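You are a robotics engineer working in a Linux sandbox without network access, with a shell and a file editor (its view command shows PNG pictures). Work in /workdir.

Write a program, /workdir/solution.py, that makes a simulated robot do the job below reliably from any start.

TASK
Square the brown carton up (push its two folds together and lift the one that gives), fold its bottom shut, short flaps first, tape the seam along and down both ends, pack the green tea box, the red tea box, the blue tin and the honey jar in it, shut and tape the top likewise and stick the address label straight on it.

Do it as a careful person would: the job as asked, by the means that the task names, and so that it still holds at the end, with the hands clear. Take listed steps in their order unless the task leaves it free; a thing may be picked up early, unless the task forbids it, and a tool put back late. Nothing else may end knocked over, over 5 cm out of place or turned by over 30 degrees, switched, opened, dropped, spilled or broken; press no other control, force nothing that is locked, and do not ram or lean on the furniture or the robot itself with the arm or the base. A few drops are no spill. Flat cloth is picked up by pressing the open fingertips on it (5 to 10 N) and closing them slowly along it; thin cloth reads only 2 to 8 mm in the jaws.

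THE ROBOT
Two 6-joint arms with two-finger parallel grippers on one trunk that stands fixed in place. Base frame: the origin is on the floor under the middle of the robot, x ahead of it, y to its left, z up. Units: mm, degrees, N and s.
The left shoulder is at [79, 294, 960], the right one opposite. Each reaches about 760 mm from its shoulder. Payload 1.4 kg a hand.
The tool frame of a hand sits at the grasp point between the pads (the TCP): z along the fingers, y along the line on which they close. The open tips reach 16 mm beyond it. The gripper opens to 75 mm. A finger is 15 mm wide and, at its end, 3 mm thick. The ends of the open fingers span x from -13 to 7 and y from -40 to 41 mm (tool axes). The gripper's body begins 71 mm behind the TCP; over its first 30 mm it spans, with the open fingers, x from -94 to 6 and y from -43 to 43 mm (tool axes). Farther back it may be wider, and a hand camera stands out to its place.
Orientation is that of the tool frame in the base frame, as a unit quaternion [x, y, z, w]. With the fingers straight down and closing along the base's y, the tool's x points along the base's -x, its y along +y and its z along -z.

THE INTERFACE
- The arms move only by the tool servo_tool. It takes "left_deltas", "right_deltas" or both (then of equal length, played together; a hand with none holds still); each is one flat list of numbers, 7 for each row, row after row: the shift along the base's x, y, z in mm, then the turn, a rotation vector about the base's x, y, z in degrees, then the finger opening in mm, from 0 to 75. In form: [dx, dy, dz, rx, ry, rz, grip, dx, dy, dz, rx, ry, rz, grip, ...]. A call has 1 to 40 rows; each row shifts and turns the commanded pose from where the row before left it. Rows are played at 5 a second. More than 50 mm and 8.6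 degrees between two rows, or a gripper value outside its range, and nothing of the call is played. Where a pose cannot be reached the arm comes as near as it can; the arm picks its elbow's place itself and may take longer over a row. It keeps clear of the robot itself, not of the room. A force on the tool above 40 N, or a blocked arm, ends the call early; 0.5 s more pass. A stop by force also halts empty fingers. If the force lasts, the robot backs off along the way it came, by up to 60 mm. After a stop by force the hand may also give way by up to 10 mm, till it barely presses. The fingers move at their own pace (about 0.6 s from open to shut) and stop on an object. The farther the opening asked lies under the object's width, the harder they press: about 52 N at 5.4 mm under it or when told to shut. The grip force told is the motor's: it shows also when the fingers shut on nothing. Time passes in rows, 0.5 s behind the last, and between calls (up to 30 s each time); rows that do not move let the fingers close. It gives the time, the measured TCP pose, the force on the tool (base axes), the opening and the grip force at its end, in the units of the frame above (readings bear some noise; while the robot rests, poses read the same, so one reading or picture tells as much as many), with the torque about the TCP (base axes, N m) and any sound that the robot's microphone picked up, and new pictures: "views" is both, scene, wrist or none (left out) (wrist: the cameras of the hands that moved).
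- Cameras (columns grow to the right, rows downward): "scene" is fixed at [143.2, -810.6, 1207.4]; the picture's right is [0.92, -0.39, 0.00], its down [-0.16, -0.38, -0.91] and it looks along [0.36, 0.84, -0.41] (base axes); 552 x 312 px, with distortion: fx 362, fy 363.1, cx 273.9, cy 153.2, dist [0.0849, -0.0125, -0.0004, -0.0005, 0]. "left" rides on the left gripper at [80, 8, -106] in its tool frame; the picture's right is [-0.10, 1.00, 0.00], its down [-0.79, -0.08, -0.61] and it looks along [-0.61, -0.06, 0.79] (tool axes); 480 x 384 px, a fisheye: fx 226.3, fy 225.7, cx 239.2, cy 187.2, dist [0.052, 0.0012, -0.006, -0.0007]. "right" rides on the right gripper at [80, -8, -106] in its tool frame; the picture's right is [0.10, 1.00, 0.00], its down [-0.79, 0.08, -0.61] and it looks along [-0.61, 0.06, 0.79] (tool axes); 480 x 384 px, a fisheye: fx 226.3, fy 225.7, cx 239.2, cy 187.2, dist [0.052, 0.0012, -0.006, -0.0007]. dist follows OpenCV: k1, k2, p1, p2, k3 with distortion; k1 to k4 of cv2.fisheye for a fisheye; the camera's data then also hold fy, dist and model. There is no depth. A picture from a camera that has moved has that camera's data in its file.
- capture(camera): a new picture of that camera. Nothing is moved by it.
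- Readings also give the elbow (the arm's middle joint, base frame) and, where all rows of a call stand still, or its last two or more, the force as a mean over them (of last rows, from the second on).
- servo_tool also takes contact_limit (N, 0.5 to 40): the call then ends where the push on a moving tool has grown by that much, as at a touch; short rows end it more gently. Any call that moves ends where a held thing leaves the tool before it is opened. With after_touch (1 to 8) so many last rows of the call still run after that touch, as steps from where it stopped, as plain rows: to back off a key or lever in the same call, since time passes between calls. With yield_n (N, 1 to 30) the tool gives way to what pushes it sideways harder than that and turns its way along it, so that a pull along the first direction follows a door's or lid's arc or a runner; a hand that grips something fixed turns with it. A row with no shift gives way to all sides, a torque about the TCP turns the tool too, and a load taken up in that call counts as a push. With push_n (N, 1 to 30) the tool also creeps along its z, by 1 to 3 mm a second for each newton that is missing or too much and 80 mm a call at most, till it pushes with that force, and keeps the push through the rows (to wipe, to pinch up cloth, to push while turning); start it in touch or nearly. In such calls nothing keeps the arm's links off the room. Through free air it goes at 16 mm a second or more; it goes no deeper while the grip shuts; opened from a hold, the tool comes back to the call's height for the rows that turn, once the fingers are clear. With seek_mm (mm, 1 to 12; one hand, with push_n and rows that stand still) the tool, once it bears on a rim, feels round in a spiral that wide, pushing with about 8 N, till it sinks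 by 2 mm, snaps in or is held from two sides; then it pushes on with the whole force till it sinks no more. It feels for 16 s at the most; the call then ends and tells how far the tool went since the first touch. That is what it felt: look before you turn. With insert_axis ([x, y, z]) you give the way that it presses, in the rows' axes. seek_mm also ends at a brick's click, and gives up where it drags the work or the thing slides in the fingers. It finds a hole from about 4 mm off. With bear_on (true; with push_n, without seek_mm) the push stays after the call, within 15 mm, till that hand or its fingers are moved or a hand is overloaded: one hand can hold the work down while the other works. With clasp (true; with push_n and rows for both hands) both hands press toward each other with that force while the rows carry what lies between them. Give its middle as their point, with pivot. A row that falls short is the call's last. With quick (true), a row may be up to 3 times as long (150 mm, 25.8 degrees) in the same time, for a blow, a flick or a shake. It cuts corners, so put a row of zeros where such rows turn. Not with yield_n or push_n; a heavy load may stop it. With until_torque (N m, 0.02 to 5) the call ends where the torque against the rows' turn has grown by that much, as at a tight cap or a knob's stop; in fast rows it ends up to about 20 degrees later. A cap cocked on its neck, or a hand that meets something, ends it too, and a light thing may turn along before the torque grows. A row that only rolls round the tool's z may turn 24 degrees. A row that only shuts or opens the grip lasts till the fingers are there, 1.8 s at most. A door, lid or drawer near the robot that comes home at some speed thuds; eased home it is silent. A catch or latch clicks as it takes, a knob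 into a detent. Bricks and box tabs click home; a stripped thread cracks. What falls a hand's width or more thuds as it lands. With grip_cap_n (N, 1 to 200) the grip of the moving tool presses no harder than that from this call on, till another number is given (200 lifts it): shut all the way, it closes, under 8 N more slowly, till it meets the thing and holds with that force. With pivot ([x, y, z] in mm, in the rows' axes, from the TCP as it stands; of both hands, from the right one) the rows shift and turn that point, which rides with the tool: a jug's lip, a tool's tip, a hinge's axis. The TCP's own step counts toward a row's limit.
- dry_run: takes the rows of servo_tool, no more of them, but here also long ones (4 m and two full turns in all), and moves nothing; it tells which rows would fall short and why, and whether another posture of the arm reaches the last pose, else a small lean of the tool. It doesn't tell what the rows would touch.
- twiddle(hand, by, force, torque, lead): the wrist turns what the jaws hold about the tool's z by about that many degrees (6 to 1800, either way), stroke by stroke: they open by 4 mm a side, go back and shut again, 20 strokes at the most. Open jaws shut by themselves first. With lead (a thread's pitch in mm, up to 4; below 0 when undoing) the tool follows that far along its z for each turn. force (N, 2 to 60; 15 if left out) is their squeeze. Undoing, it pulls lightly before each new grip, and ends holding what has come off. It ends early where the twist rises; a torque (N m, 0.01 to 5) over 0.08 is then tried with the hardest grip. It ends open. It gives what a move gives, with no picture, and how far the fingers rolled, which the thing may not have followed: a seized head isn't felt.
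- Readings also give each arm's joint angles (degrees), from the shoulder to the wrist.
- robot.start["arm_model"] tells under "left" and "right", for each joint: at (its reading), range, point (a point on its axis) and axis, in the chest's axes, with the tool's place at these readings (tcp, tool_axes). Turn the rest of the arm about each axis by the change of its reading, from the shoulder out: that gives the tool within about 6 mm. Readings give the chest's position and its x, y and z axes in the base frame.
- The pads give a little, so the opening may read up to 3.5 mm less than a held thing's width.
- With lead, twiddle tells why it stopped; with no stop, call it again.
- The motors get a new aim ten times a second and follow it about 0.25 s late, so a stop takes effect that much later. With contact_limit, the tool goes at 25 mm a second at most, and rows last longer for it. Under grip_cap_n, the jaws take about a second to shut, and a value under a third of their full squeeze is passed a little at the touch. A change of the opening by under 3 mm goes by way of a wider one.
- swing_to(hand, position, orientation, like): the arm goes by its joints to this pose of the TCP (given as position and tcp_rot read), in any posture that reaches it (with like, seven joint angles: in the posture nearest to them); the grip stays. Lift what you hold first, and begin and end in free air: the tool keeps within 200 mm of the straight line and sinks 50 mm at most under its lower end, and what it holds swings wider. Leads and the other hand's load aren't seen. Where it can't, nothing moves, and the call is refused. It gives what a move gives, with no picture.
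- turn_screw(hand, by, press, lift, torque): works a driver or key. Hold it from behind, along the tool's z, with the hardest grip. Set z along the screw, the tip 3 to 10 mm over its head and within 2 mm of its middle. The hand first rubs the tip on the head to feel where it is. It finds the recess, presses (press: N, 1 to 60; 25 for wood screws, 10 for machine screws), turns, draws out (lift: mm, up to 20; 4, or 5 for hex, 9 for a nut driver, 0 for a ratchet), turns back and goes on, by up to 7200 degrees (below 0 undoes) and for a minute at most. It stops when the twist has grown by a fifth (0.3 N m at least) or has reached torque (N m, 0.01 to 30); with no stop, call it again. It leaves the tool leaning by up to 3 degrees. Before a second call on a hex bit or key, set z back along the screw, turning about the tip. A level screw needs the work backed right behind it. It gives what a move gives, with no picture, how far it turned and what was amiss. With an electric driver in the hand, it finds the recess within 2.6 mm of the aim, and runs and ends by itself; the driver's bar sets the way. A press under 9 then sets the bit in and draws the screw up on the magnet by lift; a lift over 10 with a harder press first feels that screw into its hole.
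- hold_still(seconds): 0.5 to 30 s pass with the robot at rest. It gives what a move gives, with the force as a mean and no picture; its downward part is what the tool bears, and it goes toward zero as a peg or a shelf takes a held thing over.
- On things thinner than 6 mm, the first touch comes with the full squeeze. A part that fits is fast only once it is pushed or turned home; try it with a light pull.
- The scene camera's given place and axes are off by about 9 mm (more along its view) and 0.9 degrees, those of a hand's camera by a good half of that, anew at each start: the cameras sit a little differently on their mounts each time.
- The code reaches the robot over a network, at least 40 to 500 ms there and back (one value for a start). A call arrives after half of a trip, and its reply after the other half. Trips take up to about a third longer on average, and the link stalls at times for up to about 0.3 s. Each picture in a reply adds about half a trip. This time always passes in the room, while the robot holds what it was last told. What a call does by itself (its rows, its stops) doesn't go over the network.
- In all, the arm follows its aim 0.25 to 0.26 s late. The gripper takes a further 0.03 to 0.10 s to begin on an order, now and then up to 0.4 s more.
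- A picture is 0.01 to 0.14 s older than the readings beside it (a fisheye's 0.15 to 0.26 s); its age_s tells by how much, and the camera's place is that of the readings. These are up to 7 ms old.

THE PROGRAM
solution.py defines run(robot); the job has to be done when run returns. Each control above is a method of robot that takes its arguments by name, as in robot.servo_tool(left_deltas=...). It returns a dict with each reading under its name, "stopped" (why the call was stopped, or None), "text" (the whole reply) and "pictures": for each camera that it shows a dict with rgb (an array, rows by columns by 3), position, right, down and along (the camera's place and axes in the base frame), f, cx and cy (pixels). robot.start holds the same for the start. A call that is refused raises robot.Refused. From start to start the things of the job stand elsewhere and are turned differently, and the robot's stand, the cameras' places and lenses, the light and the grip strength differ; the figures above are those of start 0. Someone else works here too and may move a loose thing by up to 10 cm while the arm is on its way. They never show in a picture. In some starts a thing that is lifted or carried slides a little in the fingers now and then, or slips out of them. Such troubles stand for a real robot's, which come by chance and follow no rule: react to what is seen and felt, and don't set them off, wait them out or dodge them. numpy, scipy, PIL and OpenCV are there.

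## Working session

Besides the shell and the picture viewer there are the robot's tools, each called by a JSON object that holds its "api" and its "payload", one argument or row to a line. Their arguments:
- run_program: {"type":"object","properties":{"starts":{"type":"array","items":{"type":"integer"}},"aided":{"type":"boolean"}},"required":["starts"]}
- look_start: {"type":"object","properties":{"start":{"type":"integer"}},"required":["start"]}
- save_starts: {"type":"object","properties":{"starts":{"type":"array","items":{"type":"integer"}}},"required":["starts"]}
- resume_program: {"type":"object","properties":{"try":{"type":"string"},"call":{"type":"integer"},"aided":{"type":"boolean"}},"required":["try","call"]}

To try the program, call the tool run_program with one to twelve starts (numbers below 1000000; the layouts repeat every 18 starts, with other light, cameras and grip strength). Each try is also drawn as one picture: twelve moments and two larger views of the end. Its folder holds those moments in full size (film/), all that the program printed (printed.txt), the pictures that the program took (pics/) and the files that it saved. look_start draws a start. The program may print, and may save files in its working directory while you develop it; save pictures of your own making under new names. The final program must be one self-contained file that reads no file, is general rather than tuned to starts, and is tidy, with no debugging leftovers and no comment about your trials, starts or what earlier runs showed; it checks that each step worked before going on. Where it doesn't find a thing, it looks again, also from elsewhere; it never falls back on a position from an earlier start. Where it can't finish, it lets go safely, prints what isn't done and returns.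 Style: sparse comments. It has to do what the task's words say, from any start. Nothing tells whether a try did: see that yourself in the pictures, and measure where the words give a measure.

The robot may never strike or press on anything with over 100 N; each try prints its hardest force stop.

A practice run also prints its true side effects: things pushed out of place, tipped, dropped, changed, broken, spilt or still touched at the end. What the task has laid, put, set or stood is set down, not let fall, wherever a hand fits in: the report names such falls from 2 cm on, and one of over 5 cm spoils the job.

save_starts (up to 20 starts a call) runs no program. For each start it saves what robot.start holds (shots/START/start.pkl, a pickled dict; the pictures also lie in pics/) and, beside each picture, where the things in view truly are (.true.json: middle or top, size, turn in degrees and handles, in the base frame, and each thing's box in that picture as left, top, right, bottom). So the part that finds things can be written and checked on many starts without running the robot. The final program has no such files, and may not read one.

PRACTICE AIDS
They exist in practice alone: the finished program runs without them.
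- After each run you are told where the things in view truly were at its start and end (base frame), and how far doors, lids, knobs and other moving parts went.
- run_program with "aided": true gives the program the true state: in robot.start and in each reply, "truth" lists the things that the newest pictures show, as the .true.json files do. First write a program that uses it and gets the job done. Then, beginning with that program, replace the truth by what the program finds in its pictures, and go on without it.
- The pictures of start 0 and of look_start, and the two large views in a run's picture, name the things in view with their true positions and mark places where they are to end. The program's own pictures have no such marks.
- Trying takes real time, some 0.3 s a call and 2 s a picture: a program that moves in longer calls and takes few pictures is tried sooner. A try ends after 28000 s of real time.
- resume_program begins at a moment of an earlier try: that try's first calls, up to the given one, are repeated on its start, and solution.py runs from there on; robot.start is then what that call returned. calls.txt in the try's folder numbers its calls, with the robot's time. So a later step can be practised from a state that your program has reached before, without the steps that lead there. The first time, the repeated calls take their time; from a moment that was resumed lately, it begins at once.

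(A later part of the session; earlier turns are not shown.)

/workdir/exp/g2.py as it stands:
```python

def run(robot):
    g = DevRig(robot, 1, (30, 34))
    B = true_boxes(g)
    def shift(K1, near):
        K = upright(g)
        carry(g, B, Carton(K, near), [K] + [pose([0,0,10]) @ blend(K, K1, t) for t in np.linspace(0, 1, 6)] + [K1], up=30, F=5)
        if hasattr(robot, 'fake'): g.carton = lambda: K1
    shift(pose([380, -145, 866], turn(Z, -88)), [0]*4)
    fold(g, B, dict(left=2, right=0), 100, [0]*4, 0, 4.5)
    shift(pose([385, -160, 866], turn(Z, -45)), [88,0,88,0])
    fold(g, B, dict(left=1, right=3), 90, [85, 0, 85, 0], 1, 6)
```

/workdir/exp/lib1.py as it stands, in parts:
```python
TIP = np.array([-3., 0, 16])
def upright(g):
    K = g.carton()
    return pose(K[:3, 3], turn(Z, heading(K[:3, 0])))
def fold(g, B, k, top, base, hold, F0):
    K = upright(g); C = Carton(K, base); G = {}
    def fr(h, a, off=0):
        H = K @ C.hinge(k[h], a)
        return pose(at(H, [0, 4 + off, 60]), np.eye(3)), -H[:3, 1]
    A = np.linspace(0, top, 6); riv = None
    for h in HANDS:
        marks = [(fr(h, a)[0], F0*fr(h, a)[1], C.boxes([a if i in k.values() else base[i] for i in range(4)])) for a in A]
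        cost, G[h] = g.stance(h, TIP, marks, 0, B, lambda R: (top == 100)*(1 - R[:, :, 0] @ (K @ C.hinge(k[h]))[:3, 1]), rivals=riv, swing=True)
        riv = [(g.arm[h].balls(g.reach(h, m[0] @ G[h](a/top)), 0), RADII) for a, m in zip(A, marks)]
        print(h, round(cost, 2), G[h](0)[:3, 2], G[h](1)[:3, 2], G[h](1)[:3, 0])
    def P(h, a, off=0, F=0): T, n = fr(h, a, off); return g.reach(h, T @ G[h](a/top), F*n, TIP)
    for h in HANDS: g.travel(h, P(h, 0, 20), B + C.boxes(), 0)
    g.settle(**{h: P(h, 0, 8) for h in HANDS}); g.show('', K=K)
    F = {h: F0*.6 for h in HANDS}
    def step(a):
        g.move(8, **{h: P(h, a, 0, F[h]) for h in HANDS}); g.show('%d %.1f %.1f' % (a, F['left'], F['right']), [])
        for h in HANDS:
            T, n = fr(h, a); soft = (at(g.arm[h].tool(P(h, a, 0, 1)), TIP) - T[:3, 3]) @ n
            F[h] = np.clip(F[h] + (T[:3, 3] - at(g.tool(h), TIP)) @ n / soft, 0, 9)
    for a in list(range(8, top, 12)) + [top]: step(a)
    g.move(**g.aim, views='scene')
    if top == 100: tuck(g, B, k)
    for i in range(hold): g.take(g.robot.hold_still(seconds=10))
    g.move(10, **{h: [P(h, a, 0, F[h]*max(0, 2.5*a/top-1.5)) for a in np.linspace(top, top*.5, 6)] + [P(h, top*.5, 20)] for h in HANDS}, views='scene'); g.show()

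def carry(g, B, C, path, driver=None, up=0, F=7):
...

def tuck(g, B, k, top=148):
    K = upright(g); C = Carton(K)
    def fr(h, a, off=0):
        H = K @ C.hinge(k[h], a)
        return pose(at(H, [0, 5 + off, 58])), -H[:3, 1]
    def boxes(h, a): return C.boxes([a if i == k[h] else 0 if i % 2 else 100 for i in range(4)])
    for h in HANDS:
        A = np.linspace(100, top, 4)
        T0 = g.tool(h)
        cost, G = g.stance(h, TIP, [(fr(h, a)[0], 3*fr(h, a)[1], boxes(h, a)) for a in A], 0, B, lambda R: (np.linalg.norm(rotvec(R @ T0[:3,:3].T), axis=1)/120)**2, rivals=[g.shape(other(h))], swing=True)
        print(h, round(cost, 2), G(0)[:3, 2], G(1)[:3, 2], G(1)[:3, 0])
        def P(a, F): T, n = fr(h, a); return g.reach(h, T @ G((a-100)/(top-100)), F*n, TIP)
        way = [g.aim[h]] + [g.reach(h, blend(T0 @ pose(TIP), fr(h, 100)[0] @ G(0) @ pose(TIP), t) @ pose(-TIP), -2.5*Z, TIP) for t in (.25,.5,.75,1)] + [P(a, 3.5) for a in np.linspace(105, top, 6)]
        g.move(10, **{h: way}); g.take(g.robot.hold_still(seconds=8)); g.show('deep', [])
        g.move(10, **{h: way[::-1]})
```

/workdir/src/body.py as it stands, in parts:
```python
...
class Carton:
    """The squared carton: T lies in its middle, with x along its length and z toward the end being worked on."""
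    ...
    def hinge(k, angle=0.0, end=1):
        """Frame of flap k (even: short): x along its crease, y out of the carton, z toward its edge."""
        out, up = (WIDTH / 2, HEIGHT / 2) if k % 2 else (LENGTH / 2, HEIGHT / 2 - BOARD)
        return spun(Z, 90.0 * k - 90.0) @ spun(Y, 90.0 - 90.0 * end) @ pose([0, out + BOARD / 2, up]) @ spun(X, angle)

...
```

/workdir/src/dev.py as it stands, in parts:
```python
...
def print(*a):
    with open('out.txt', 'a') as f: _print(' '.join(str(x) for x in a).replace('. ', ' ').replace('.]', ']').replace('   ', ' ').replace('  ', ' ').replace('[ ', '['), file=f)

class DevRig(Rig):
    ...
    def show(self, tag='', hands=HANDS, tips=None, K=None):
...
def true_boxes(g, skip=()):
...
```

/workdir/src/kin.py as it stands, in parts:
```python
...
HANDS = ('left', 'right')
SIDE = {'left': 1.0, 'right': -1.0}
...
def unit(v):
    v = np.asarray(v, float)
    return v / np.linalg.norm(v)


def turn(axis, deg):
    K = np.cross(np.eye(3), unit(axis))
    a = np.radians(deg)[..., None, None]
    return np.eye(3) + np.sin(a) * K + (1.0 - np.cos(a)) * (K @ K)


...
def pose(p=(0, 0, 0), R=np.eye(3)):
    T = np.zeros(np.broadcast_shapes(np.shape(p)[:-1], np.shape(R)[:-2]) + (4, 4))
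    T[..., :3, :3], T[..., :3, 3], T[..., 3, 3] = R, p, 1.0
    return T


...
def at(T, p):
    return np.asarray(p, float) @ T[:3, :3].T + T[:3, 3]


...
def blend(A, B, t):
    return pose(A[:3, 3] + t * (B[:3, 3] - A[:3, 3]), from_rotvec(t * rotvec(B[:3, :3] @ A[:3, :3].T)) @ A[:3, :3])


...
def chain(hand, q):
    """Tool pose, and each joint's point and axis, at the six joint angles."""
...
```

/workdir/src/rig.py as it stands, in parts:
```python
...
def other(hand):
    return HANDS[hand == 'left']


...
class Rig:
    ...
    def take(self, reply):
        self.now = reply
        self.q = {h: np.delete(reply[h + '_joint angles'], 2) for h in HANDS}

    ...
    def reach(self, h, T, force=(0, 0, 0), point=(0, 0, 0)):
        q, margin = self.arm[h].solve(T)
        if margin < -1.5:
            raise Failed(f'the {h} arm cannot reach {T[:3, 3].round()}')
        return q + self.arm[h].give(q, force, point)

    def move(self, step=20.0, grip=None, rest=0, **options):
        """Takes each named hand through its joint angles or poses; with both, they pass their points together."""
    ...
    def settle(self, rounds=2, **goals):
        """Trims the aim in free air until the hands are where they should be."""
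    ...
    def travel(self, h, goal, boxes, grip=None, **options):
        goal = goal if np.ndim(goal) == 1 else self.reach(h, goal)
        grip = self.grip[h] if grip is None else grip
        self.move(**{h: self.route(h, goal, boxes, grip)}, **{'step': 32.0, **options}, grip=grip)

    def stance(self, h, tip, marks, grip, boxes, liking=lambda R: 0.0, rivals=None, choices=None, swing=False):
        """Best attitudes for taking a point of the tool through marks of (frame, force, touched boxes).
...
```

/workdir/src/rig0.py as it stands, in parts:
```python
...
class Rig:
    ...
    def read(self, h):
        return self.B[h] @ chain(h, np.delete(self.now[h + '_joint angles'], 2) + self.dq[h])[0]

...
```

View /workdir/start0/pics/000_scene.png

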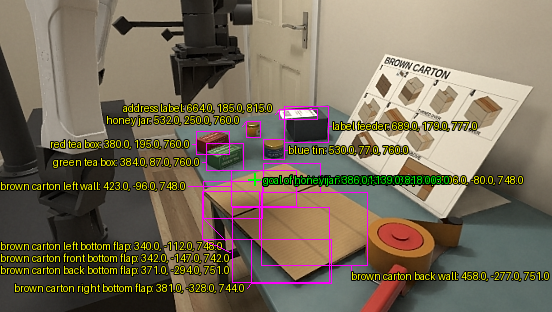

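```bash
cd /workdir && ls; ls runs | tail -8; ls runs/035_start1 runs/035_start1/pics; cat exp/g3.py; cat exp/f1.py; cat lib.py; ls v | head -50
```

```text
__pycache__
cal.pkl
cal1.py
cal2.py
exp
fake.py
last
layouts.pkl
lib.py
mk
mont.py
old
pics
pv
runs
shots
solution.py
src
start0
v
028_start1
029_start1
030_start1
031_start1
032_start1
033_start1
034_start1
035_start1
runs/035_start1:
calls.txt
film
film.png
log.pkl
out.txt
printed.txt
solution.py

def run(robot):
    g = DevRig(robot, 1, (33, 51))
    L = []
    with open('/workdir/runs/033_start1/log.pkl', 'rb') as f:
        for i in range(26): L.append(pickle.load(f))
    L = {e['n']: e for e in L}
    def go(ns): g.move(10, **{h: [L[n]['aim'][h] for n in ns] for h in HANDS})
    g.move(6, **{h: L[51]['aim'][h] + k*(L[51]['aim'][h] - L[49]['aim'][h]) for h, k in (('left', .25), ('right', .7))})
    g.take(robot.hold_still(seconds=12)); g.show('held', [])
    go([53,54,55,56,57,58]); g.show('up', [])
    B = true_boxes(g)
    K = upright(g); K1 = pose([410, -170, 866], turn(Z, -45))
    carry(g, B, Carton(K, [70,0,70,0]), [K] + [pose([0,0,10]) @ blend(K, K1, t) for t in np.linspace(0, 1, 6)] + [K1], up=30, F=5)
    if hasattr(robot, 'fake'): g.carton = lambda: K1
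    fold(g, B, dict(left=1, right=3), 90, [85, 0, 85, 0], 1, 7)

GRIP = pose([-48, -17.5, 0], axes([sd(20), 0, -cd(20)], X))           # tool in gun frame
ROLLER = np.array([141.5, -50.5, 0])
def run(robot):
    g = Rig(robot, 10, (16, 8))
    h = 'right'
    c = g.truth['brown carton']
    C = pose([c['centre'][0], c['centre'][1], 740], turn(Z, c['yaw']))
    def gun(u, v, w, down, F=0, az=0):
        R = turn(Z, az) @ axes(-Y, -Z) @ turn(Z, -down)
        G = C @ pose([u, v, w], R) @ pose(-ROLLER)
        p = at(G, ROLLER); W = np.array([0,0,4.0])
        return g.loaded(h, G @ GRIP, -F*Z + W, p, np.cross(at(G, [15,-5,0])-p, W)/1000)
    def rp(t): g.show(t,[h]); print('   roller', at(inv(C) @ g.read(h) @ inv(GRIP), ROLLER), (inv(C) @ g.read(h) @ inv(GRIP))[:3,2]*57)
    g.move(right=gun(250, 115, 60, -10), step=15); rp('')
    g.move(right=gun(250, 115, 22, -10, 11), step=10); rp('')
    g.move(right=gun(100, 115, 22, -10, 11), step=6, views='scene'); rp('')
    g.move(right=[gun(100, 115, 70, -10), gun(100, 0, 70, -20, 0, 45), gun(-35, 20, 60, -30, 0, 80)], step=15, views='scene'); rp('')
    g.move(right=gun(-35, 20, 22, -30, 11, 80), step=10); rp('')
    g.move(right=gun(-35, -70, 22, -30, 11, 80), step=6, views='scene'); rp('')
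    g.move(right=gun(-35, -70, 90, -30, 0, 80), left=g.cmd['left'], step=10, views='both'); rp('')
import json,pickle,glob
for f in ('kin','cam','body','rig','dev'): exec(compile(open(f'/workdir/src/{f}.py').read(),f'/workdir/src/{f}.py','exec'))
print=_print
np.set_printoptions(precision=1, suppress=True, linewidth=200)
from PIL import Image
def start(i): return pickle.load(open(f'/workdir/shots/{i}/start.pkl','rb'))
def truth(i):
    T={}
    for c in ['scene','right','left']:
        for t in json.load(open(f'/workdir/shots/{i}/pics/000_{c}.true.json'))['things']: T[t['name']]=t
    return T
def rundir(k):
    if k==-1: return sorted(glob.glob('/workdir/runs/*'))[-1]
    if isinstance(k,tuple): return sorted(glob.glob(f'/workdir/runs/{k[0]:03d}_*start{k[1]}'))[0]
    return sorted(glob.glob(f'/workdir/runs/{int(k):03d}_*'))[0]
def log(k):
    out=[]
    with open(rundir(k)+'/log.pkl','rb') as f:
        while True:
            try: out.append(pickle.load(f))
            except EOFError: return out
def ortho(v,z,x0,x1,y0,y1,res=2):
    xs=np.arange(x1,x0,-res); ys=np.arange(y1,y0,-res)
    P=np.stack(list(np.meshgrid(xs,ys,indexing='ij'))+[np.full((len(xs),len(ys)),z)],-1).astype(float)
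    m=v.project(P).astype(np.float32)
    return cv2.remap(v.rgb,m[...,0],m[...,1],cv2.INTER_LINEAR)
def tile(ims,cols,out='/workdir/v/a.png'):
    h=max(i.shape[0] for i in ims); w=max(i.shape[1] for i in ims)
    W=np.zeros((h*((len(ims)+cols-1)//cols),w*cols,3),np.uint8)
    for k,i in enumerate(ims):
        if i.ndim==2: i=np.dstack([i]*3)
        W[k//cols*h:k//cols*h+i.shape[0],k%cols*w:k%cols*w+i.shape[1]]=i
    Image.fromarray(W).save(out)

def flat_truth(T):
    T={k.replace('brown carton ',''):v for k,v in T.items()}
    M={'brown carton':(0,0),'left wall':(-35,0),'back wall':(149.9,0),'right wall':(185.2,0),'left bottom flap':(-35,-84.9),'left top flap':(-35,84.9),'right bottom flap':(185.2,-84.9),'right top flap':(185.2,84.9),'front bottom flap':(0,-88.8),'front top flap':(0,88.8),'back bottom flap':(149.9,-88.8),'back top flap':(149.9,88.8)}
    a=np.array([complex(*M[k]) for k in M if k in T]); b=np.array([complex(*T[k]['centre'][:2]) for k in M if k in T])
    r=np.vdot(a-a.mean(),b-b.mean()); r/=abs(r); o=b.mean()-r*a.mean()
    return pose([o.real,o.imag,740],turn(Z,np.degrees(np.angle(r))))

CAM = {h: pose([80, 8*SIDE[h], -106], axes([-.61, -.06*SIDE[h], .79], [-.1*SIDE[h], 1, 0])) for h in HANDS}
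def calview(st,h,e):
    p=pickle.load(open('/workdir/cal.pkl','rb'))[st,h]
    v=View(e['pictures'][h]); q=np.delete(e[h+'_joint angles'],2); B=pose([60,300*SIDE[h],900])
    v.tool=B@pose(p['base'][:3],from_rotvec(p['base'][3:]))@inv(B)@chain(h,q+p['dq'])[0]
    v.T=v.tool@inv(chain(h,q)[0])@v.told@pose(p['mount'][:3],from_rotvec(p['mount'][3:]))
    return v
def plan(v,F,x0,x1,y0,y1,res=.5,grid=20):
    xs=np.arange(x0,x1,res); ys=np.arange(y1,y0,-res)
    P=np.stack(list(np.meshgrid(xs,ys))+[np.zeros((len(ys),len(xs)))],-1)
    m=v.project(at(F,P)).astype(np.float32)
    im=cv2.remap(v.rgb,m[...,0],m[...,1],cv2.INTER_CUBIC)
    if grid:
        for x in range(int(np.ceil(x0/grid))*grid,x1,grid):
            cv2.putText(im,str(x),(int((x-x0)/res)-8,10),0,.35,(255,255,0))
            for y in range(int(np.ceil(y0/grid))*grid,y1,grid):
                cv2.circle(im,(int((x-x0)/res),int((y1-y)/res)),1,(0,255,0),-1)
                cv2.putText(im,str(y),(0,int((y1-y)/res)+3),0,.35,(255,255,0))
    return im
a.png
b.pngls: cannot access 'runs/035_start1/pics': No such file or directory
```

```bash
cd /workdir && tail -25 runs/034_start1/out.txt | cut -c1-200; echo; cat runs/035_start1/out.txt | cut -c1-200; ./mk exp/lib1.py exp/g2.py; python fake.py 1 30 34
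```

```text
#52 t125 up | C [415 -180 866] y-97 up-90 lb76 lw87 rb72
#53 t128 dn | C [417 -180 866] y-97 up-90 lb132 lw88 rb139
#54 t131 up | C [417 -180 866] y-97 up-90 lb77 lw88 rb76
#55 t134 dn | C [418 -180 866] y-97 up-90 lb134 lw88 rb139
#56 t138 up | C [418 -180 866] y-98 up-90 lb78 lw88 rb79
#57 t141 dn | C [420 -181 866] y-98 up-90 lb134 lw88 rb140
#58 t145 up | C [419 -181 866] y-98 up-90 lb79 lw88 rb81
#59 t148 dn | C [421 -181 866] y-98 up-90 lb135 lw88 rb140
#60 t158 held | C [421 -181 866] y-98 up-90 lb135 lw88 rb140
#61 t162 up | C [421 -181 866] y-98 up-90 lb82 lw88 rb84
#62 t165 dn | C [421 -181 866] y-98 up-90 lb135 lw88 rb143
#63 t195 held | C [421 -181 866] y-98 up-90 lb135 lw88 rb143
#64 t199 up | C [421 -181 866] y-98 up-90 lb82 lw88 rb86
#65 t202 dn | C [421 -181 866] y-99 up-90 lb136 lw89 rb142
#70 t355 held | C [421 -181 866] y-99 up-90 lb136 lw89 rb142
#71 t359 up | C [421 -181 866] y-99 up-90 lb82 lw89 rb86
#72 t389 held | C [421 -181 866] y-99 up-90 lb82 lw89 rb86
#73 t392 dn | C [422 -181 866] y-99 up-90 lb136 lw89 rb142
#74 t396 up | C [422 -181 866] y-99 up-90 lb82 lw89 rb86
#75 t399 dn | C [422 -181 866] y-99 up-90 lb135 lw89 rb142
#76 t402 up | C [422 -181 866] y-99 up-90 lb82 lw89 rb86
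#77 t405 dn | C [423 -181 866] y-99 up-90 lb135 lw89 rb142
#78 t409 up | C [422 -181 866] y-99 up-90 lb82 lw89 rb87

#53 t135 held | C [415 -180 866] y-97 up-90 lb130 lw87 rb153
#54 t140 up | C [416 -180 866] y-97 up-90 lb79 lw87 rb93
left 0.04 [0 -1 -0.2] [-0 0.2 -1 ]
right 0.66 [0.5 0.8 -0.4] [0.5 0.2 0.9]
#62 t160 carried | l [-135 1 -31] F[2 0 -1] | r [138 4 -26] F[-3 2 1] | C [411 -166 866] y-44 up-90 lb79 lw87 rb92
left 0.11753833049392759 [0 -0.9 -0.5] [-0.7 0.4 -0.6]
right 2.709999182093359e-06 [0.6 0.6 -0.5] [-0.7 0.7 -0 ]
#67 t176 | l [-0 88 115] F[-6 2 -2] | r [1 -89 110] F[-0 -0 1] | C [410 -170 866] y-45 up90 lb79 lw87 rb92
#68 t178 8 4.2 4.2 | C [410 -170 866] y-45 up90 bb9 fb9 lb79 lw89 rb92
#69 t179 20 3.3 3.4 | C [410 -170 866] y-45 up90 bb11 bt2 fb15 lb79 lw90 rb92
#70 t181 32 4.7 5.2 | C [410 -170 866] y-45 up90 bb11 bt5 fb21 lb80 lw91 rb92
#71 t182 44 8.1 9.0 | C [410 -170 866] y-45 up90 bb6 bt7 fb28 ft-2 lb81 lw92 rb92
#72 t184 56 9.0 9.0 | C [410 -170 866] y-45 up90 bb2 bt8 fb36 ft-2 lb82 lw92 rb92
#73 t185 68 9.0 9.0 | C [410 -170 866] y-45 up90 bb5 bt11 fb38 ft-6 lb82 lw92 rb92
#74 t186 80 9.0 9.0 | C [410 -170 866] y-45 up90 bb9 bt13 fb42 ft-7 lb84 lw92 rb92
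 #75 ['stops so far: 1, the hardest at 40 N', 'stopped in row 2 (right hand): the force on the tool passed its limit at 40 N (the readings are from after the stop); the commanded pose is now the measu
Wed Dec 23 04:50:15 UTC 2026
left 0.03 [0.1 -1 -0.1] [0.2 0.2 -1 ]
right 0.13 [0.3 0.9 -0.4] [0.5 0.2 0.8]
left 0.23 [0.2 -0.3 -0.9] [0.2 -0.4 -0.9] [-0.1 0.9 -0.4]
right 0.4 [0.3 0.6 -0.7] [0.1 0.6 -0.8] [-0 -0.8 -0.6]
 why left 1:carton47=0.6 2:carton47=-0.1 3:carton47=-0.1
left 4.06 [0.3 -0.2 -1 ] [0.3 -0 -1 ] [-1 0.2 -0.3]
 why right 0:carton31=0.0 1:carton47=0.4 2:carton46=0.1 2:rival=0.3 2:aimed=0.6 3:carton45=-0.1 3:rival=0.3 3:aimed=0.6
right 4.15 [0.1 0.3 -1 ] [0.6 -0 -0.8] [-0.8 -0 -0.6]
left 0.04 [0 -1 -0.2] [0 0.2 -1 ]
right 0.47 [0.4 0.8 -0.4] [-0.5 -0.2 -0.9]
left 0.02 [-0 -0.8 -0.6] [0 -0.7 -0.7] [-0.4 0.7 -0.6]
right 0.0 [0.4 0.5 -0.8] [0.4 0.5 -0.8] [-0.7 0.7 0.1]
```

View /workdir/runs/035_start1/film.png

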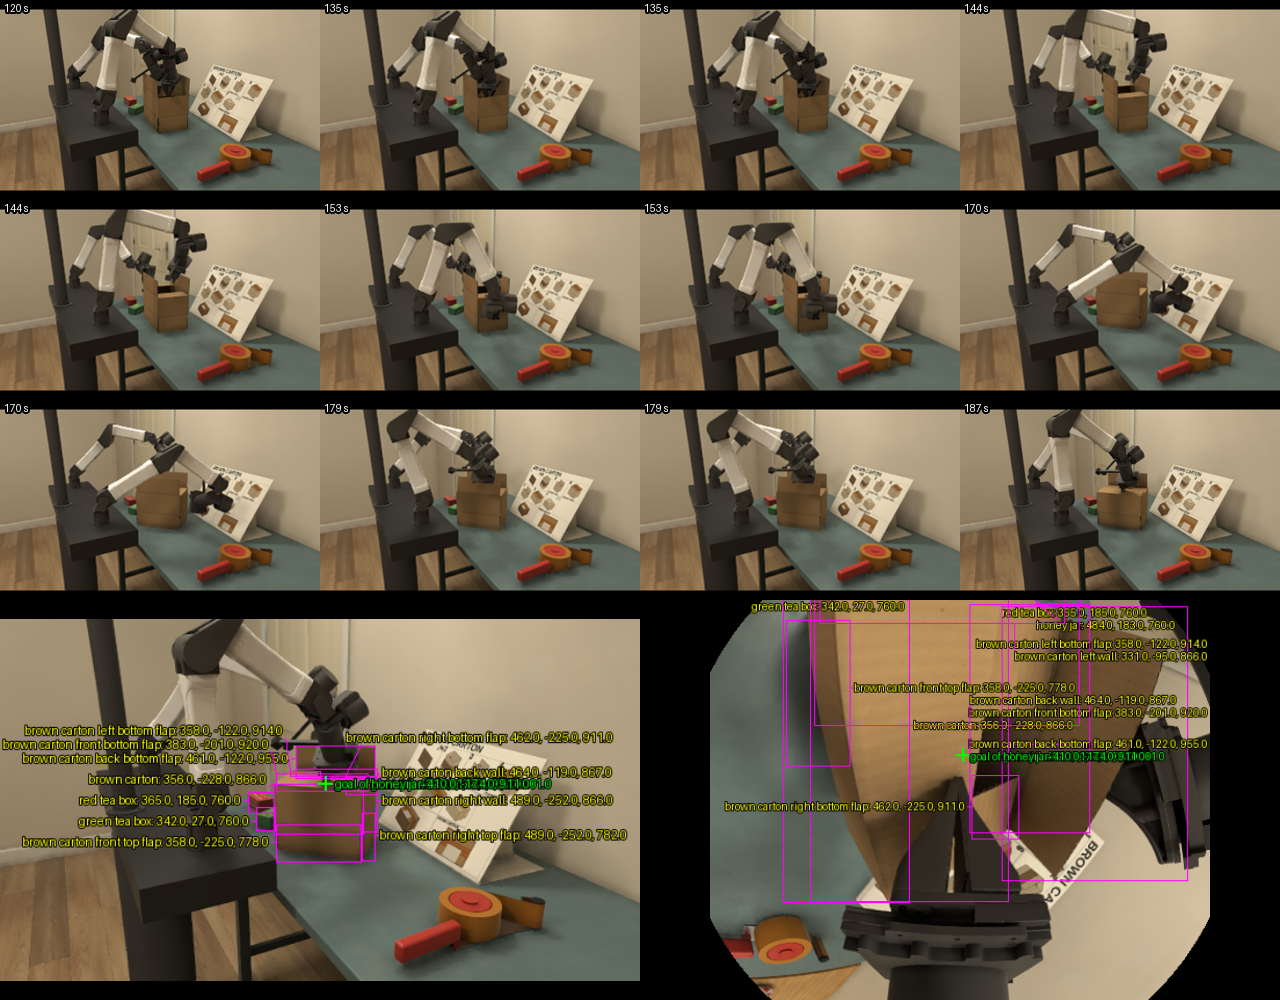

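```bash
cd /workdir && python - <<'E'
s=open('exp/lib1.py').read()
s=s[:s.index('def tuck')].replace("    if top == 100: tuck(g, B, k)\n","")
s+='''
PARK = {h: pose([300, 330*SIDE[h] - 60*(h == 'right'), 1030], turn(Y, 180)) for h in HANDS}
def park(g, B, hands=HANDS):
    for h in hands: g.travel(h, PARK[h], B)
def tuck(g, B, k, near, top=150):
    K = upright(g); C = Carton(K, near); a0 = near[k]
    def fr(a, off=0):
        H = K @ C.hinge(k, a); n = -H[:3, 1]; d = unit(n*.6 - Z)
        return pose(at(H, [0, 5 + off, 58])), d / (d @ n)
    def boxes(a): return C.boxes([a if i == k else near[i] for i in range(4)])
    A = np.linspace(a0, top, 5); S = {}
    for h in HANDS:
        S[h] = g.stance(h, TIP, [(fr(a)[0], 3.5*fr(a)[1], boxes(a)) for a in A], 0, B, lambda R: 1 + R[:, 2, 2], swing=True)
    h = min(S, key=lambda h: S[h][0]); G = S[h][1]
    print(h, [round(s[0], 2) for s in S.values()], G(0)[:3, 2], G(1)[:3, 2], G(1)[:3, 0])
    def P(a, F, off=0): T, n = fr(a, off); return g.reach(h, T @ G((a-a0)/(top-a0)), F*n, TIP)
    park(g, B + C.boxes(), [other(h)])
    g.travel(h, P(a0, 0, 15), B + C.boxes(), 0); g.settle(**{h: P(a0, 0, 8)})
    way = [P(a, min(3.8, 1 + (a - a0)/12)) for a in np.linspace(a0, top, 10)]
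    g.move(8, **{h: way}); g.take(g.robot.hold_still(seconds=8)); g.show('deep', [h], K=K)
    g.move(10, **{h: way[:2:-1] + [P(80, 0, 15)]}); g.show('', [])
def shift(g, B, K1, near):
    K = upright(g)
    carry(g, B, Carton(K, near), [K] + [pose([0,0,10]) @ blend(K, K1, t) for t in np.linspace(0, 1, 6)] + [K1], up=30, F=5)
    if hasattr(g.robot, 'fake'): g.carton = lambda: K1
'''
open('exp/lib1.py','w').write(s)
open('exp/g2.py','w').write('''
def run(robot):
    g = DevRig(robot, 1, (30, 34))
    B = true_boxes(g)
    shift(g, B, pose([390, -155, 866], turn(Z, -62)), [0]*4)
    fold(g, B, dict(left=2, right=0), 100, [0]*4, 0, 4.5)
    tuck(g, B, 0, [58,0,58,0]); tuck(g, B, 2, [90,0,58,0])
    fold(g, B, dict(left=1, right=3), 90, [88, 0, 88, 0], 1, 6)
''')
E
./mk exp/lib1.py exp/g2.py; python fake.py 1 30 34
```

```text
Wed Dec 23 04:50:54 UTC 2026
left 0.04 [0.1 -1 -0.2] [-0.3 0.2 -0.9]
right 0.22 [0.4 0.9 -0.3] [0.2 0.2 1 ]
left 0.24 [0.2 -0.3 -0.9] [0.3 -0.3 -0.9] [-0.4 0.8 -0.4]
right 0.53 [0.2 0.7 -0.7] [-0.1 0.5 -0.8] [0.1 -0.8 -0.6]
 why left 0:carton2=0.6 2:carton47=0.2 3:carton47=-0.1 4:carton47=-0.1
right [4.0, 0.13] [0.2 0.1 -1 ] [0.1 -0 -1 ] [0.3 -0.9 0.1]Traceback (most recent call last):
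  File "/workdir/fake.py", line 26, in <module>
    try: ns['run'](Fake(a[0],a[1:]))
         ~~~~~~~~~^^^^^^^^^^^^^^^^^^
  File "/workdir/solution.py", line 620, in run
    tuck(g, B, 0, [58,0,58,0]); tuck(g, B, 2, [90,0,58,0])
    ~~~~^^^^^^^^^^^^^^^^^^^^^^
  File "/workdir/solution.py", line 605, in tuck
    park(g, B + C.boxes(), [other(h)])
    ~~~~^^^^^^^^^^^^^^^^^^^^^^^^^^^^^^
  File "/workdir/solution.py", line 592, in park
    for h in hands: g.travel(h, PARK[h], B)
                    ~~~~~~~~^^^^^^^^^^^^^^^
  File "/workdir/solution.py", line 399, in travel
    goal = goal if np.ndim(goal) == 1 else self.reach(h, goal)
                                           ~~~~~~~~~~^^^^^^^^^
  File "/workdir/solution.py", line 314, in reach
    raise Failed(f'the {h} arm cannot reach {T[:3, 3].round()}')
Failed: the left arm cannot reach [ 300.  330. 1030.]
```

```bash
cd /workdir && sed -i 's/^PARK = .*/PARK = {h: np.array([0., 5, 85, 75, 90, 0]) for h in HANDS}/' exp/lib1.py && ./mk exp/lib1.py exp/g2.py; python fake.py 1 30 34; python -c "
from lib import *
print(chain('left',[0., 5, 85, 75, 90, 0])[0])"
```

```text
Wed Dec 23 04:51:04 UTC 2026
left 0.04 [0.1 -1 -0.2] [-0.3 0.2 -0.9]
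right 0.22 [0.4 0.9 -0.3] [0.2 0.2 1 ]
left 0.24 [0.2 -0.3 -0.9] [0.3 -0.3 -0.9] [-0.4 0.8 -0.4]
right 0.53 [0.2 0.7 -0.7] [-0.1 0.5 -0.8] [0.1 -0.8 -0.6]
 why left 0:carton2=0.6 2:carton47=0.2 3:carton47=-0.1 4:carton47=-0.1
right [4.0, 0.13] [0.2 0.1 -1 ] [0.1 -0 -1 ] [0.3 -0.9 0.1]
 why left 3:carton47=0.2 4:carton46=-0.1
right [3.91, 0.13] [0.2 0.2 -1 ] [0.1 0.1 -1 ] [-0.6 0.8 0 ]
left 0.1 [-0 -0.8 -0.5] [-0.2 -0.7 -0.6] [0.2 0.6 -0.8]
right 0.0 [0.6 0.2 -0.8] [0.6 0.2 -0.8] [-0.4 0.9 -0.1]
[[  -1.     0.     0.3  367.6]
 [   0.     1.     0.   300. ]
 [  -0.3    0.    -1.  1039.6]
 [   0.     0.     0.     1. ]]
```

{"api": "resume_program", "payload": {
  "try": "runs/030_start1",
  "call": 34,
  "aided": true
}}

```text
start 1: the program crashed; ended at 217 s after 53 calls; force stops 0; side effects: parcel is still touched; parcel back bottom is still touched; parcel front bottom is still touched; picture: runs/036_start1/film.png
truly, at the start (base frame, mm): brown carton middle [440.0, -215.0, 742.0], turned -95.0 degrees; green tea box middle [342.0, 27.0, 760.0], turned -152.0 degrees; brown carton inside top [395.0, -211.0, 818.0], turned -95.0 degrees; red tea box middle [365.0, 185.0, 760.0], turned -87.0 degrees; blue tin middle [459.0, 51.0, 760.0], turned 12.0 degrees; honey jar middle [484.0, 183.0, 760.0], turned 153.0 degrees; address label middle [583.0, 72.0, 815.0], turned -76.0 degrees; brown carton left bottom flap middle [358.0, -173.0, 748.0], turned to 0.0 degrees (shut 90.0, open 0.0); brown carton front bottom flap middle [351.0, -208.0, 742.0], turned to 0.0 degrees (shut 90.0, open 0.0); brown carton left wall middle [443.0, -180.0, 748.0], turned to 2.0 degrees (shut 90.0, open 0.0); brown carton back bottom flap middle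 [339.0, -357.0, 751.0], turned to 0.0 degrees (shut 90.0, open 0.0); brown carton left top flap middle [527.0, -187.0, 748.0], turned to 0.0 degrees (shut 90.0, open 0.0); brown carton back wall middle [428.0, -364.0, 751.0], turned to 178.0 degrees (shut 90.0, open 0.0); brown carton right bottom flap middle [340.0, -393.0, 744.0], turned to -0.0 degrees (shut 90.0, open 0.0); brown carton right wall middle [425.0, -400.0, 744.0], turned to 2.0 degrees (shut 90.0, open 0.0); brown carton back top flap middle [516.0, -372.0, 751.0], turned to 0.0 degrees (shut 90.0, open 0.0)
truly, at the end (base frame, mm): brown carton middle [325.0, -165.0, 866.0], turned -70.0 degrees; green tea box middle [342.0, 27.0, 760.0], turned -152.0 degrees; red tea box middle [365.0, 185.0, 760.0], turned -87.0 degrees; blue tin middle [459.0, 51.0, 760.0], turned 12.0 degrees; honey jar middle [484.0, 183.0, 760.0], turned 153.0 degrees; address label middle [583.0, 72.0, 815.0], turned -76.0 degrees; brown carton back bottom flap middle [470.0, -118.0, 955.0], turned to 1.5 degrees (shut 90.0, open 0.0); brown carton front bottom flap middle [326.0, -164.0, 955.0], turned to 1.9 degrees (shut 90.0, open 0.0); brown carton right bottom flap middle [424.0, -211.0, 917.0], turned to 84.1 degrees (shut 90.0, open 0.0); brown carton back wall middle [471.0, -118.0, 866.0], turned to 91.9 degrees (shut 90.0, open 0.0); brown carton front top flap middle [323.0, -165.0, 778.0], turned to -2.1 degrees (shut 90.0, open 0.0); brown carton left bottom flap middle [369.0, -62.0, 940.0], turned to 45.7 degrees (shut 90.0, open 0.0); brown carton right wall middle [436.0, -247.0, 866.0], turned to 88.1 degrees (shut 90.0, open 0.0); brown carton left wall middle [361.0, -36.0, 866.0], turned to 88.1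 degrees (shut 90.0, open 0.0); brown carton right top flap middle [435.0, -247.0, 782.0], turned to 0.0 degrees (shut 90.0, open 0.0); brown carton left top flap middle [361.0, -36.0, 782.0], turned to -0.0 degrees (shut 90.0, open 0.0)
truly, parts that move: brown carton left bottom flap turns from 90 (shut) to 0 (open) degrees: 0 at the start, 0 to 104.9 on the way, 45.7 at the end; brown carton front bottom flap turns from 90 (shut) to 0 (open) degrees: 0 at the start, -2.6 to 1.9 on the way, 1.9 at the end; brown carton left wall turns from 90 (shut) to 0 (open) degrees: 2 at the start, 2 to 88.1 on the way, 88.1 at the end; brown carton back bottom flap turns from 90 (shut) to 0 (open) degrees: 0 at the start, -2.6 to 5.8 on the way, 1.5 at the end; brown carton left top flap turns from 90 (shut) to 0 (open) degrees: 0 at the start, 0 to 0 on the way, -0 at the end; brown carton back wall turns from 90 (shut) to 0 (open) degrees: 178 at the start, 91.9 to 178 on the way, 91.9 at the end; brown carton right bottom flap turns from 90 (shut) to 0 (open) degrees: -0 at the start, -0 to 139.9 on the way, 84.1 at the end; brown carton right wall turns from 90 (shut) to 0 (open) degrees: 2 at the start, 2 to 88.1 on the way, 88.1 at the end
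Traceback (most recent call last):
  File "solution.py", line 621, in run
    fold(g, B, dict(left=1, right=3), 90, [88, 0, 88, 0], 1, 6)
    ~~~~^^^^^^^^^^^^^^^^^^^^^^^^^^^^^^^^^^^^^^^^^^^^^^^^^^^^^^^
  File "solution.py", line 565, in fold
    for a in list(range(8, top, 12)) + [top]: step(a)
                                              ~~~~^^^
  File "solution.py", line 561, in step
    g.move(8, **{h: P(h, a, 0, F[h]) for h in HANDS}); g.show('%d %.1f %.1f' % (a, F['left'], F['right']), [])
    ~~~~~~^^^^^^^^^^^^^^^^^^^^^^^^^^^^^^^^^^^^^^^^^^^
  File "solution.py", line 337, in move
    self.play(rows[k:k + 40], dict(options, views=views if k + 40 >= len(rows) else 'none'))
    ~~~~~~~~~^^^^^^^^^^^^^^^^^^^^^^^^^^^^^^^^^^^^^^^^^^^^^^^^^^^^^^^^^^^^^^^^^^^^^^^^^^^^^^^
  File "solution.py", line 354, in play
    raise Failed('a move was cut short')
<run_path>.Failed: a move was cut short
```

```bash
cd /workdir && ./last
```

```text
runs/036_start1 04:53:13
left 0.04 [0.1 -1 -0.2] [-0.3 0.2 -0.9]
right 0.22 [0.4 0.9 -0.3] [0.2 0.2 1 ]
#42 t110 carried | l [-136 4 -29] F[1 -1 -2] | r [141 -0 -30] F[-1 2 -0] | C [392 -152 866] y-63 up-90 lw86
left 0.24 [0.2 -0.3 -0.9] [0.3 -0.3 -0.9] [-0.4 0.8 -0.4]
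right 0.53 [0.2 0.7 -0.7] [-0.1 0.5 -0.8] [0.1 -0.8 -0.6]
#47 t127 | l [-124 1 107] F[-0 1 -0] | r [122 -1 106] F[4 -3 2] | C [390 -155 866] y-62 up90 lw86
#48 t128 8 2.7 2.7 | C [390 -155 866] y-62 up90 lb11 lw86 rb11
#49 t130 20 2.1 1.9 | C [390 -155 866] y-62 up90 lb14 lw86 rb12
#50 t131 32 3.1 2.9 | C [390 -155 866] y-62 up90 lb23 lw86 rb24
#51 t132 44 4.6 4.0 | C [390 -155 866] y-62 up90 lb38 lw86 rb40
#52 t133 56 5.1 3.9 | C [390 -155 866] y-62 up90 lb52 lw86 rb51
#53 t134 68 5.0 4.3 | C [390 -155 866] y-62 up90 bb-3 fb-3 lb61 lw86 rb60
#54 t135 80 5.4 5.6 | C [390 -155 866] y-62 up90 bb-2 lb78 lw87 rb81
#55 t136 92 5.1 5.5 | C [390 -155 866] y-62 up90 lb102 lw88 rb102
#56 t137 100 3.4 3.4 | C [390 -155 866] y-62 up90 lb105 lw88 rb108
#58 t142 | l [352 -84 969] F[0 -1 0] | r [426 -226 968] F[-4 0 -2] | C [390 -155 866] y-62 up90 lb57 lw87 rb58
 why left 0:carton2=0.6 2:carton47=0.2 3:carton47=-0.1 4:carton47=-0.1
right [4.0, 0.13] [0.2 0.1 -1 ] [0.1 -0 -1 ] [0.3 -0.9 0.1]
#65 t163 deep | r [82 -4 -6] F[-1 1 2] | C [390 -155 866] y-62 up90 lb56 lw88 rb140
#66 t167 | C [390 -155 866] y-62 up90 lb44 lw88 rb84
 why left 3:carton47=0.2 4:carton46=-0.1
right [3.91, 0.13] [0.2 0.2 -1 ] [0.1 0.1 -1 ] [-0.6 0.8 0 ]
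#73 t191 deep | r [-83 -10 -10] F[1 -0 1] | C [390 -155 866] y-62 up90 lb45 lw88 rb89
#74 t195 | C [390 -155 866] y-62 up90 lb45 lw88 rb84
left 0.1 [-0 -0.8 -0.5] [-0.2 -0.7 -0.6] [0.2 0.6 -0.8]
right 0.0 [0.6 0.2 -0.8] [0.6 0.2 -0.8] [-0.4 0.9 -0.1]
#79 t206 | l [1 88 113] F[-2 0 -2] | r [-0 -87 112] F[1 1 1] | C [390 -155 866] y-62 up90 lb45 lw88 rb84
#80 t207 8 3.6 3.6 | C [390 -155 866] y-62 up90 bb6 fb2 lb46 lw88 rb84
#81 t208 20 3.8 4.3 | C [390 -155 866] y-62 up90 bb6 fb2 lb46 lw88 rb84
#82 t210 32 5.8 8.4 | C [390 -155 866] y-62 up90 bb6 fb2 ft-2 lb46 lw88 rb84
#83 t212 44 9.0 9.0 | C [390 -155 866] y-62 up90 bb6 lb46 lw88 rb84
#84 t213 56 9.0 9.0 | C [390 -155 866] y-62 up90 bb6 ft4 lb46 lw88 rb84
#85 t214 68 9.0 1.5 | C [390 -155 866] y-62 up90 bb6 ft2 lb46 lw88 rb84
#86 t215 80 9.0 0.0 | C [390 -155 866] y-62 up90 bb6 ft-2 lb46 lw88 rb84
 #87 ['stops so far: 1', 'stopped in row 2 (left hand): the arm was blocked (hand on something outside); the commanded pose is now the measured one']
```

```bash
cd /workdir && cat > exp/g2.py <<'E'

def run(robot):
    g = DevRig(robot, 1, (36, 66)); g.why = 9
    B = true_boxes(g)
    tuck(g, B, 2, [86,0,38,0], 153)
    fold(g, B, dict(left=1, right=3), 90, [88, 0, 88, 0], 1, 6)
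E
sed -i 's/min(3.8, 1 + (a - a0)\/12)/min(4.3, .5 + (a - a0)\/12)/' exp/lib1.py
cat >> src/dev.py <<'E'

def guarded(f):
    def run(robot):
        try: f(robot)
        except Exception as e:
            import traceback
            print('EXC', repr(e)[:200], [(t.name, t.lineno) for t in traceback.extract_tb(e.__traceback__)][1:])
    return run
E
sed -i 's/^def run(robot):/@guarded\ndef run(robot):/' exp/g2.py
./mk exp/lib1.py exp/g2.py; python fake.py 1 36 66
```

```text
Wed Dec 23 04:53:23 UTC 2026
right [4.02, 0.27] [0.3 -0.2 -0.9] [0.1 0.2 -1 ] [-0.6 0.8 0.1]
left 0.12 [-0.1 -0.9 -0.5] [-0.1 -0.7 -0.7] [0.2 0.7 -0.7]
right 0.0 [0.6 0.3 -0.7] [0.6 0.3 -0.7] [-0.4 0.9 0 ]
```

{"api": "resume_program", "payload": {
  "try": "runs/036_start1",
  "call": 66,
  "aided": true
}}

```text
start 1: the program ran to its end; ended at 214 s after 18 calls; force stops 0; side effects: parcel front bottom is still touched; parcel back bottom is still touched; picture: runs/037_start1/film.png
truly, at the start (base frame, mm): brown carton middle [440.0, -215.0, 742.0], turned -95.0 degrees; green tea box middle [342.0, 27.0, 760.0], turned -152.0 degrees; brown carton inside top [395.0, -211.0, 818.0], turned -95.0 degrees; red tea box middle [365.0, 185.0, 760.0], turned -87.0 degrees; blue tin middle [459.0, 51.0, 760.0], turned 12.0 degrees; honey jar middle [484.0, 183.0, 760.0], turned 153.0 degrees; address label middle [583.0, 72.0, 815.0], turned -76.0 degrees; brown carton left bottom flap middle [358.0, -173.0, 748.0], turned to 0.0 degrees (shut 90.0, open 0.0); brown carton front bottom flap middle [351.0, -208.0, 742.0], turned to 0.0 degrees (shut 90.0, open 0.0); brown carton left wall middle [443.0, -180.0, 748.0], turned to 2.0 degrees (shut 90.0, open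 0.0); brown carton back bottom flap middle [339.0, -357.0, 751.0], turned to 0.0 degrees (shut 90.0, open 0.0); brown carton left top flap middle [527.0, -187.0, 748.0], turned to 0.0 degrees (shut 90.0, open 0.0); brown carton back wall middle [428.0, -364.0, 751.0], turned to 178.0 degrees (shut 90.0, open 0.0); brown carton right bottom flap middle [340.0, -393.0, 744.0], turned to -0.0 degrees (shut 90.0, open 0.0); brown carton right wall middle [425.0, -400.0, 744.0], turned to 2.0 degrees (shut 90.0, open 0.0); brown carton back top flap middle [516.0, -372.0, 751.0], turned to 0.0 degrees (shut 90.0, open 0.0)
truly, at the end (base frame, mm): brown carton middle [355.0, -180.0, 866.0], turned -66.0 degrees; green tea box middle [342.0, 27.0, 760.0], turned -152.0 degrees; red tea box middle [365.0, 185.0, 760.0], turned -87.0 degrees; blue tin middle [459.0, 51.0, 760.0], turned 12.0 degrees; honey jar middle [484.0, 183.0, 760.0], turned 153.0 degrees; address label middle [583.0, 72.0, 815.0], turned -76.0 degrees; brown carton back bottom flap middle [496.0, -121.0, 954.0], turned to 2.1 degrees (shut 90.0, open 0.0); brown carton front bottom flap middle [362.0, -176.0, 955.0], turned to 10.4 degrees (shut 90.0, open 0.0); brown carton back wall middle [497.0, -121.0, 865.0], turned to 92.1 degrees (shut 90.0, open 0.0); brown carton left bottom flap middle [395.0, -84.0, 913.0], turned to 89.4 degrees (shut 90.0, open 0.0); brown carton right bottom flap middle [458.0, -219.0, 924.0], turned to 71.6 degrees (shut 90.0, open 0.0); brown carton left wall middle [380.0, -48.0, 866.0], turned to 87.9 degrees (shut 90.0, open 0.0); brown carton right wall middle [472.0, -252.0, 866.0], turned to 87.9 degrees (shut 90.0, open 0.0); brown carton front top flap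 middle [354.0, -180.0, 778.0], turned to -0.5 degrees (shut 90.0, open 0.0); brown carton left top flap middle [379.0, -48.0, 781.0], turned to -0.9 degrees (shut 90.0, open 0.0); brown carton right top flap middle [471.0, -252.0, 781.0], turned to 1.1 degrees (shut 90.0, open 0.0)
truly, parts that move: brown carton left bottom flap turns from 90 (shut) to 0 (open) degrees: 0 at the start, 0 to 148.5 on the way, 89.4 at the end; brown carton front bottom flap turns from 90 (shut) to 0 (open) degrees: 0 at the start, -2.6 to 13.2 on the way, 10.4 at the end; brown carton left wall turns from 90 (shut) to 0 (open) degrees: 2 at the start, 2 to 89.7 on the way, 87.9 at the end; brown carton back bottom flap turns from 90 (shut) to 0 (open) degrees: 0 at the start, -2.6 to 7.2 on the way, 2.1 at the end; brown carton left top flap turns from 90 (shut) to 0 (open) degrees: 0 at the start, -0.9 to 0 on the way, -0.9 at the end; brown carton back wall turns from 90 (shut) to 0 (open) degrees: 178 at the start, 90.3 to 178 on the way, 92.1 at the end; brown carton right bottom flap turns from 90 (shut) to 0 (open) degrees: -0 at the start, -0 to 139.9 on the way, 71.6 at the end; brown carton right wall turns from 90 (shut) to 0 (open) degrees: 2 at the start, 2 to 89.7 on the way, 87.9 at the end
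```

```bash
cd /workdir && ./last
```

```text
runs/037_start1 04:55:25
right [4.02, 0.27] [0.3 -0.2 -0.9] [0.1 0.2 -1 ] [-0.6 0.8 0.1]
#72 t189 deep | r [-84 -6 -10] F[0 -2 3] | C [392 -164 866] y-64 up-90 lb148 lw90 rb91
#73 t193 | C [395 -170 866] y-61 up-90 lb90 lw90 rb71
left 0.07 [-0.1 -0.9 -0.5] [0 -0.7 -0.7] [-0.1 0.7 -0.7]
right 0.0 [0.5 0.4 -0.8] [0.5 0.4 -0.8] [-0.4 0.9 0.1]
#78 t205 | l [0 88 113] F[-2 1 -0] | r [0 -87 113] F[-0 -1 0] | C [395 -170 866] y-61 up-90 lb90 lw90 rb71
#79 t206 8 3.6 3.6 | C [393 -170 866] y-61 up-90 bb7 fb9 lb90 lw90 rb71
#80 t207 20 3.2 2.7 | C [398 -166 866] y-62 up-90 bb7 fb9 lb90 lw90 rb71
#81 t209 32 5.2 4.9 | C [404 -163 866] y-62 up-90 bb6 fb11 ft-3 lb90 lw89 rb71
#82 t211 44 9.0 9.0 | C [410 -159 865] y-62 up-89 bb4 fb13 ft-7 lb90 lw88 rb71
#83 t212 56 9.0 9.0 | C [418 -155 864] y-62 up-89 bb4 fb13 ft-12 lb90 lw88 rb71
 #84 ['stops so far: 1', 'stopped in row 3 (left hand): the arm was blocked (hand on something outside); the commanded pose is now the measured one']
EXC Failed('a move was cut short') [('run', 628), ('fold', 573), ('step', 569), ('move', 337), ('play', 354)]
```

```bash
cd /workdir && python - <<'E'
s=open('exp/lib1.py').read()
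s=s.replace("g.move(10, **{h: way[:2:-1] + [P(80, 0, 15)]}); g.show('', [])","g.move(10, **{h: [P(a, max(0, 3*(a-110)/40), 3) for a in np.linspace(top, 90, 6)] + [P(85, 0, 25)]}); g.show('', [])")
open('exp/lib1.py','w').write(s)
E
cat > exp/g2.py <<'E'

@guarded
def run(robot):
    g = DevRig(robot, 1, (37, 73)); g.why = 9
    B = true_boxes(g)
    tuck(g, B, 0, [70,0,90,0], 158)
    fold(g, B, dict(left=1, right=3), 90, [88, 0, 88, 0], 1, 6)
E
./mk exp/lib1.py exp/g2.py; python fake.py 1 37 73
```

```text
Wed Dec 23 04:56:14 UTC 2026
right [4.16, 0.19] [0.1 0.1 -1 ] [0.2 -0.1 -1 ] [0.4 -0.9 0.2]
left 0.08 [-0.1 -0.9 -0.5] [0.1 -0.7 -0.7] [-0 0.7 -0.7]
right 0.0 [0.5 0.4 -0.8] [0.5 0.4 -0.8] [-0.4 0.9 0.1]
```

{"api": "resume_program", "payload": {
  "try": "runs/037_start1",
  "call": 73,
  "aided": true
}}

```text
start 1: the program ran to its end; ended at 258 s after 22 calls; force stops 0; side effects: none; picture: runs/038_start1/film.png
truly, at the start (base frame, mm): brown carton middle [440.0, -215.0, 742.0], turned -95.0 degrees; green tea box middle [342.0, 27.0, 760.0], turned -152.0 degrees; brown carton inside top [395.0, -211.0, 818.0], turned -95.0 degrees; red tea box middle [365.0, 185.0, 760.0], turned -87.0 degrees; blue tin middle [459.0, 51.0, 760.0], turned 12.0 degrees; honey jar middle [484.0, 183.0, 760.0], turned 153.0 degrees; address label middle [583.0, 72.0, 815.0], turned -76.0 degrees; brown carton left bottom flap middle [358.0, -173.0, 748.0], turned to 0.0 degrees (shut 90.0, open 0.0); brown carton front bottom flap middle [351.0, -208.0, 742.0], turned to 0.0 degrees (shut 90.0, open 0.0); brown carton left wall middle [443.0, -180.0, 748.0], turned to 2.0 degrees (shut 90.0, open 0.0); brown carton back bottom flap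 middle [339.0, -357.0, 751.0], turned to 0.0 degrees (shut 90.0, open 0.0); brown carton left top flap middle [527.0, -187.0, 748.0], turned to 0.0 degrees (shut 90.0, open 0.0); brown carton back wall middle [428.0, -364.0, 751.0], turned to 178.0 degrees (shut 90.0, open 0.0); brown carton right bottom flap middle [340.0, -393.0, 744.0], turned to -0.0 degrees (shut 90.0, open 0.0); brown carton right wall middle [425.0, -400.0, 744.0], turned to 2.0 degrees (shut 90.0, open 0.0); brown carton back top flap middle [516.0, -372.0, 751.0], turned to 0.0 degrees (shut 90.0, open 0.0)
truly, at the end (base frame, mm): brown carton middle [290.0, -290.0, 866.0], turned -43.0 degrees; green tea box middle [342.0, 27.0, 760.0], turned -152.0 degrees; brown carton inside top [342.0, -234.0, 911.0], turned -43.0 degrees; red tea box middle [365.0, 185.0, 760.0], turned -87.0 degrees; blue tin middle [459.0, 51.0, 760.0], turned 12.0 degrees; honey jar middle [484.0, 183.0, 760.0], turned 153.0 degrees; address label middle [583.0, 72.0, 815.0], turned -76.0 degrees; brown carton back bottom flap middle [399.0, -183.0, 955.0], turned to 1.4 degrees (shut 90.0, open 0.0); brown carton front bottom flap middle [306.0, -272.0, 947.0], turned to 38.1 degrees (shut 90.0, open 0.0); brown carton left bottom flap middle [290.0, -187.0, 914.0], turned to 89.4 degrees (shut 90.0, open 0.0); brown carton right bottom flap middle [399.0, -286.0, 914.0], turned to 88.1 degrees (shut 90.0, open 0.0); brown carton back wall middle [400.0, -182.0, 866.0], turned to 92.6 degrees (shut 90.0, open 0.0); brown carton left wall middle [264.0, -159.0, 866.0], turned to 87.4 degrees (shut 90.0, open 0.0); brown carton right wall middle [426.0, -313.0, 866.0], turned to 87.4 degrees (shut 90.0, open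 0.0); brown carton back top flap middle [400.0, -182.0, 778.0], turned to -0.2 degrees (shut 90.0, open 0.0); brown carton front top flap middle [290.0, -289.0, 778.0], turned to 1.0 degrees (shut 90.0, open 0.0)
truly, parts that move: brown carton left bottom flap turns from 90 (shut) to 0 (open) degrees: 0 at the start, 0 to 148.5 on the way, 89.4 at the end; brown carton front bottom flap turns from 90 (shut) to 0 (open) degrees: 0 at the start, -1.4 to 74.2 on the way, 38.1 at the end; brown carton left wall turns from 90 (shut) to 0 (open) degrees: 2 at the start, 2 to 89.5 on the way, 87.4 at the end; brown carton back bottom flap turns from 90 (shut) to 0 (open) degrees: 0 at the start, -1.4 to 14.9 on the way, 1.4 at the end; brown carton left top flap turns from 90 (shut) to 0 (open) degrees: 0 at the start, 0 to 0 on the way, -0 at the end; brown carton back wall turns from 90 (shut) to 0 (open) degrees: 178 at the start, 90.5 to 178 on the way, 92.6 at the end; brown carton right bottom flap turns from 90 (shut) to 0 (open) degrees: -0 at the start, -0 to 145.6 on the way, 88.1 at the end; brown carton right wall turns from 90 (shut) to 0 (open) degrees: 2 at the start, 2 to 89.5 on the way, 87.4 at the end
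```

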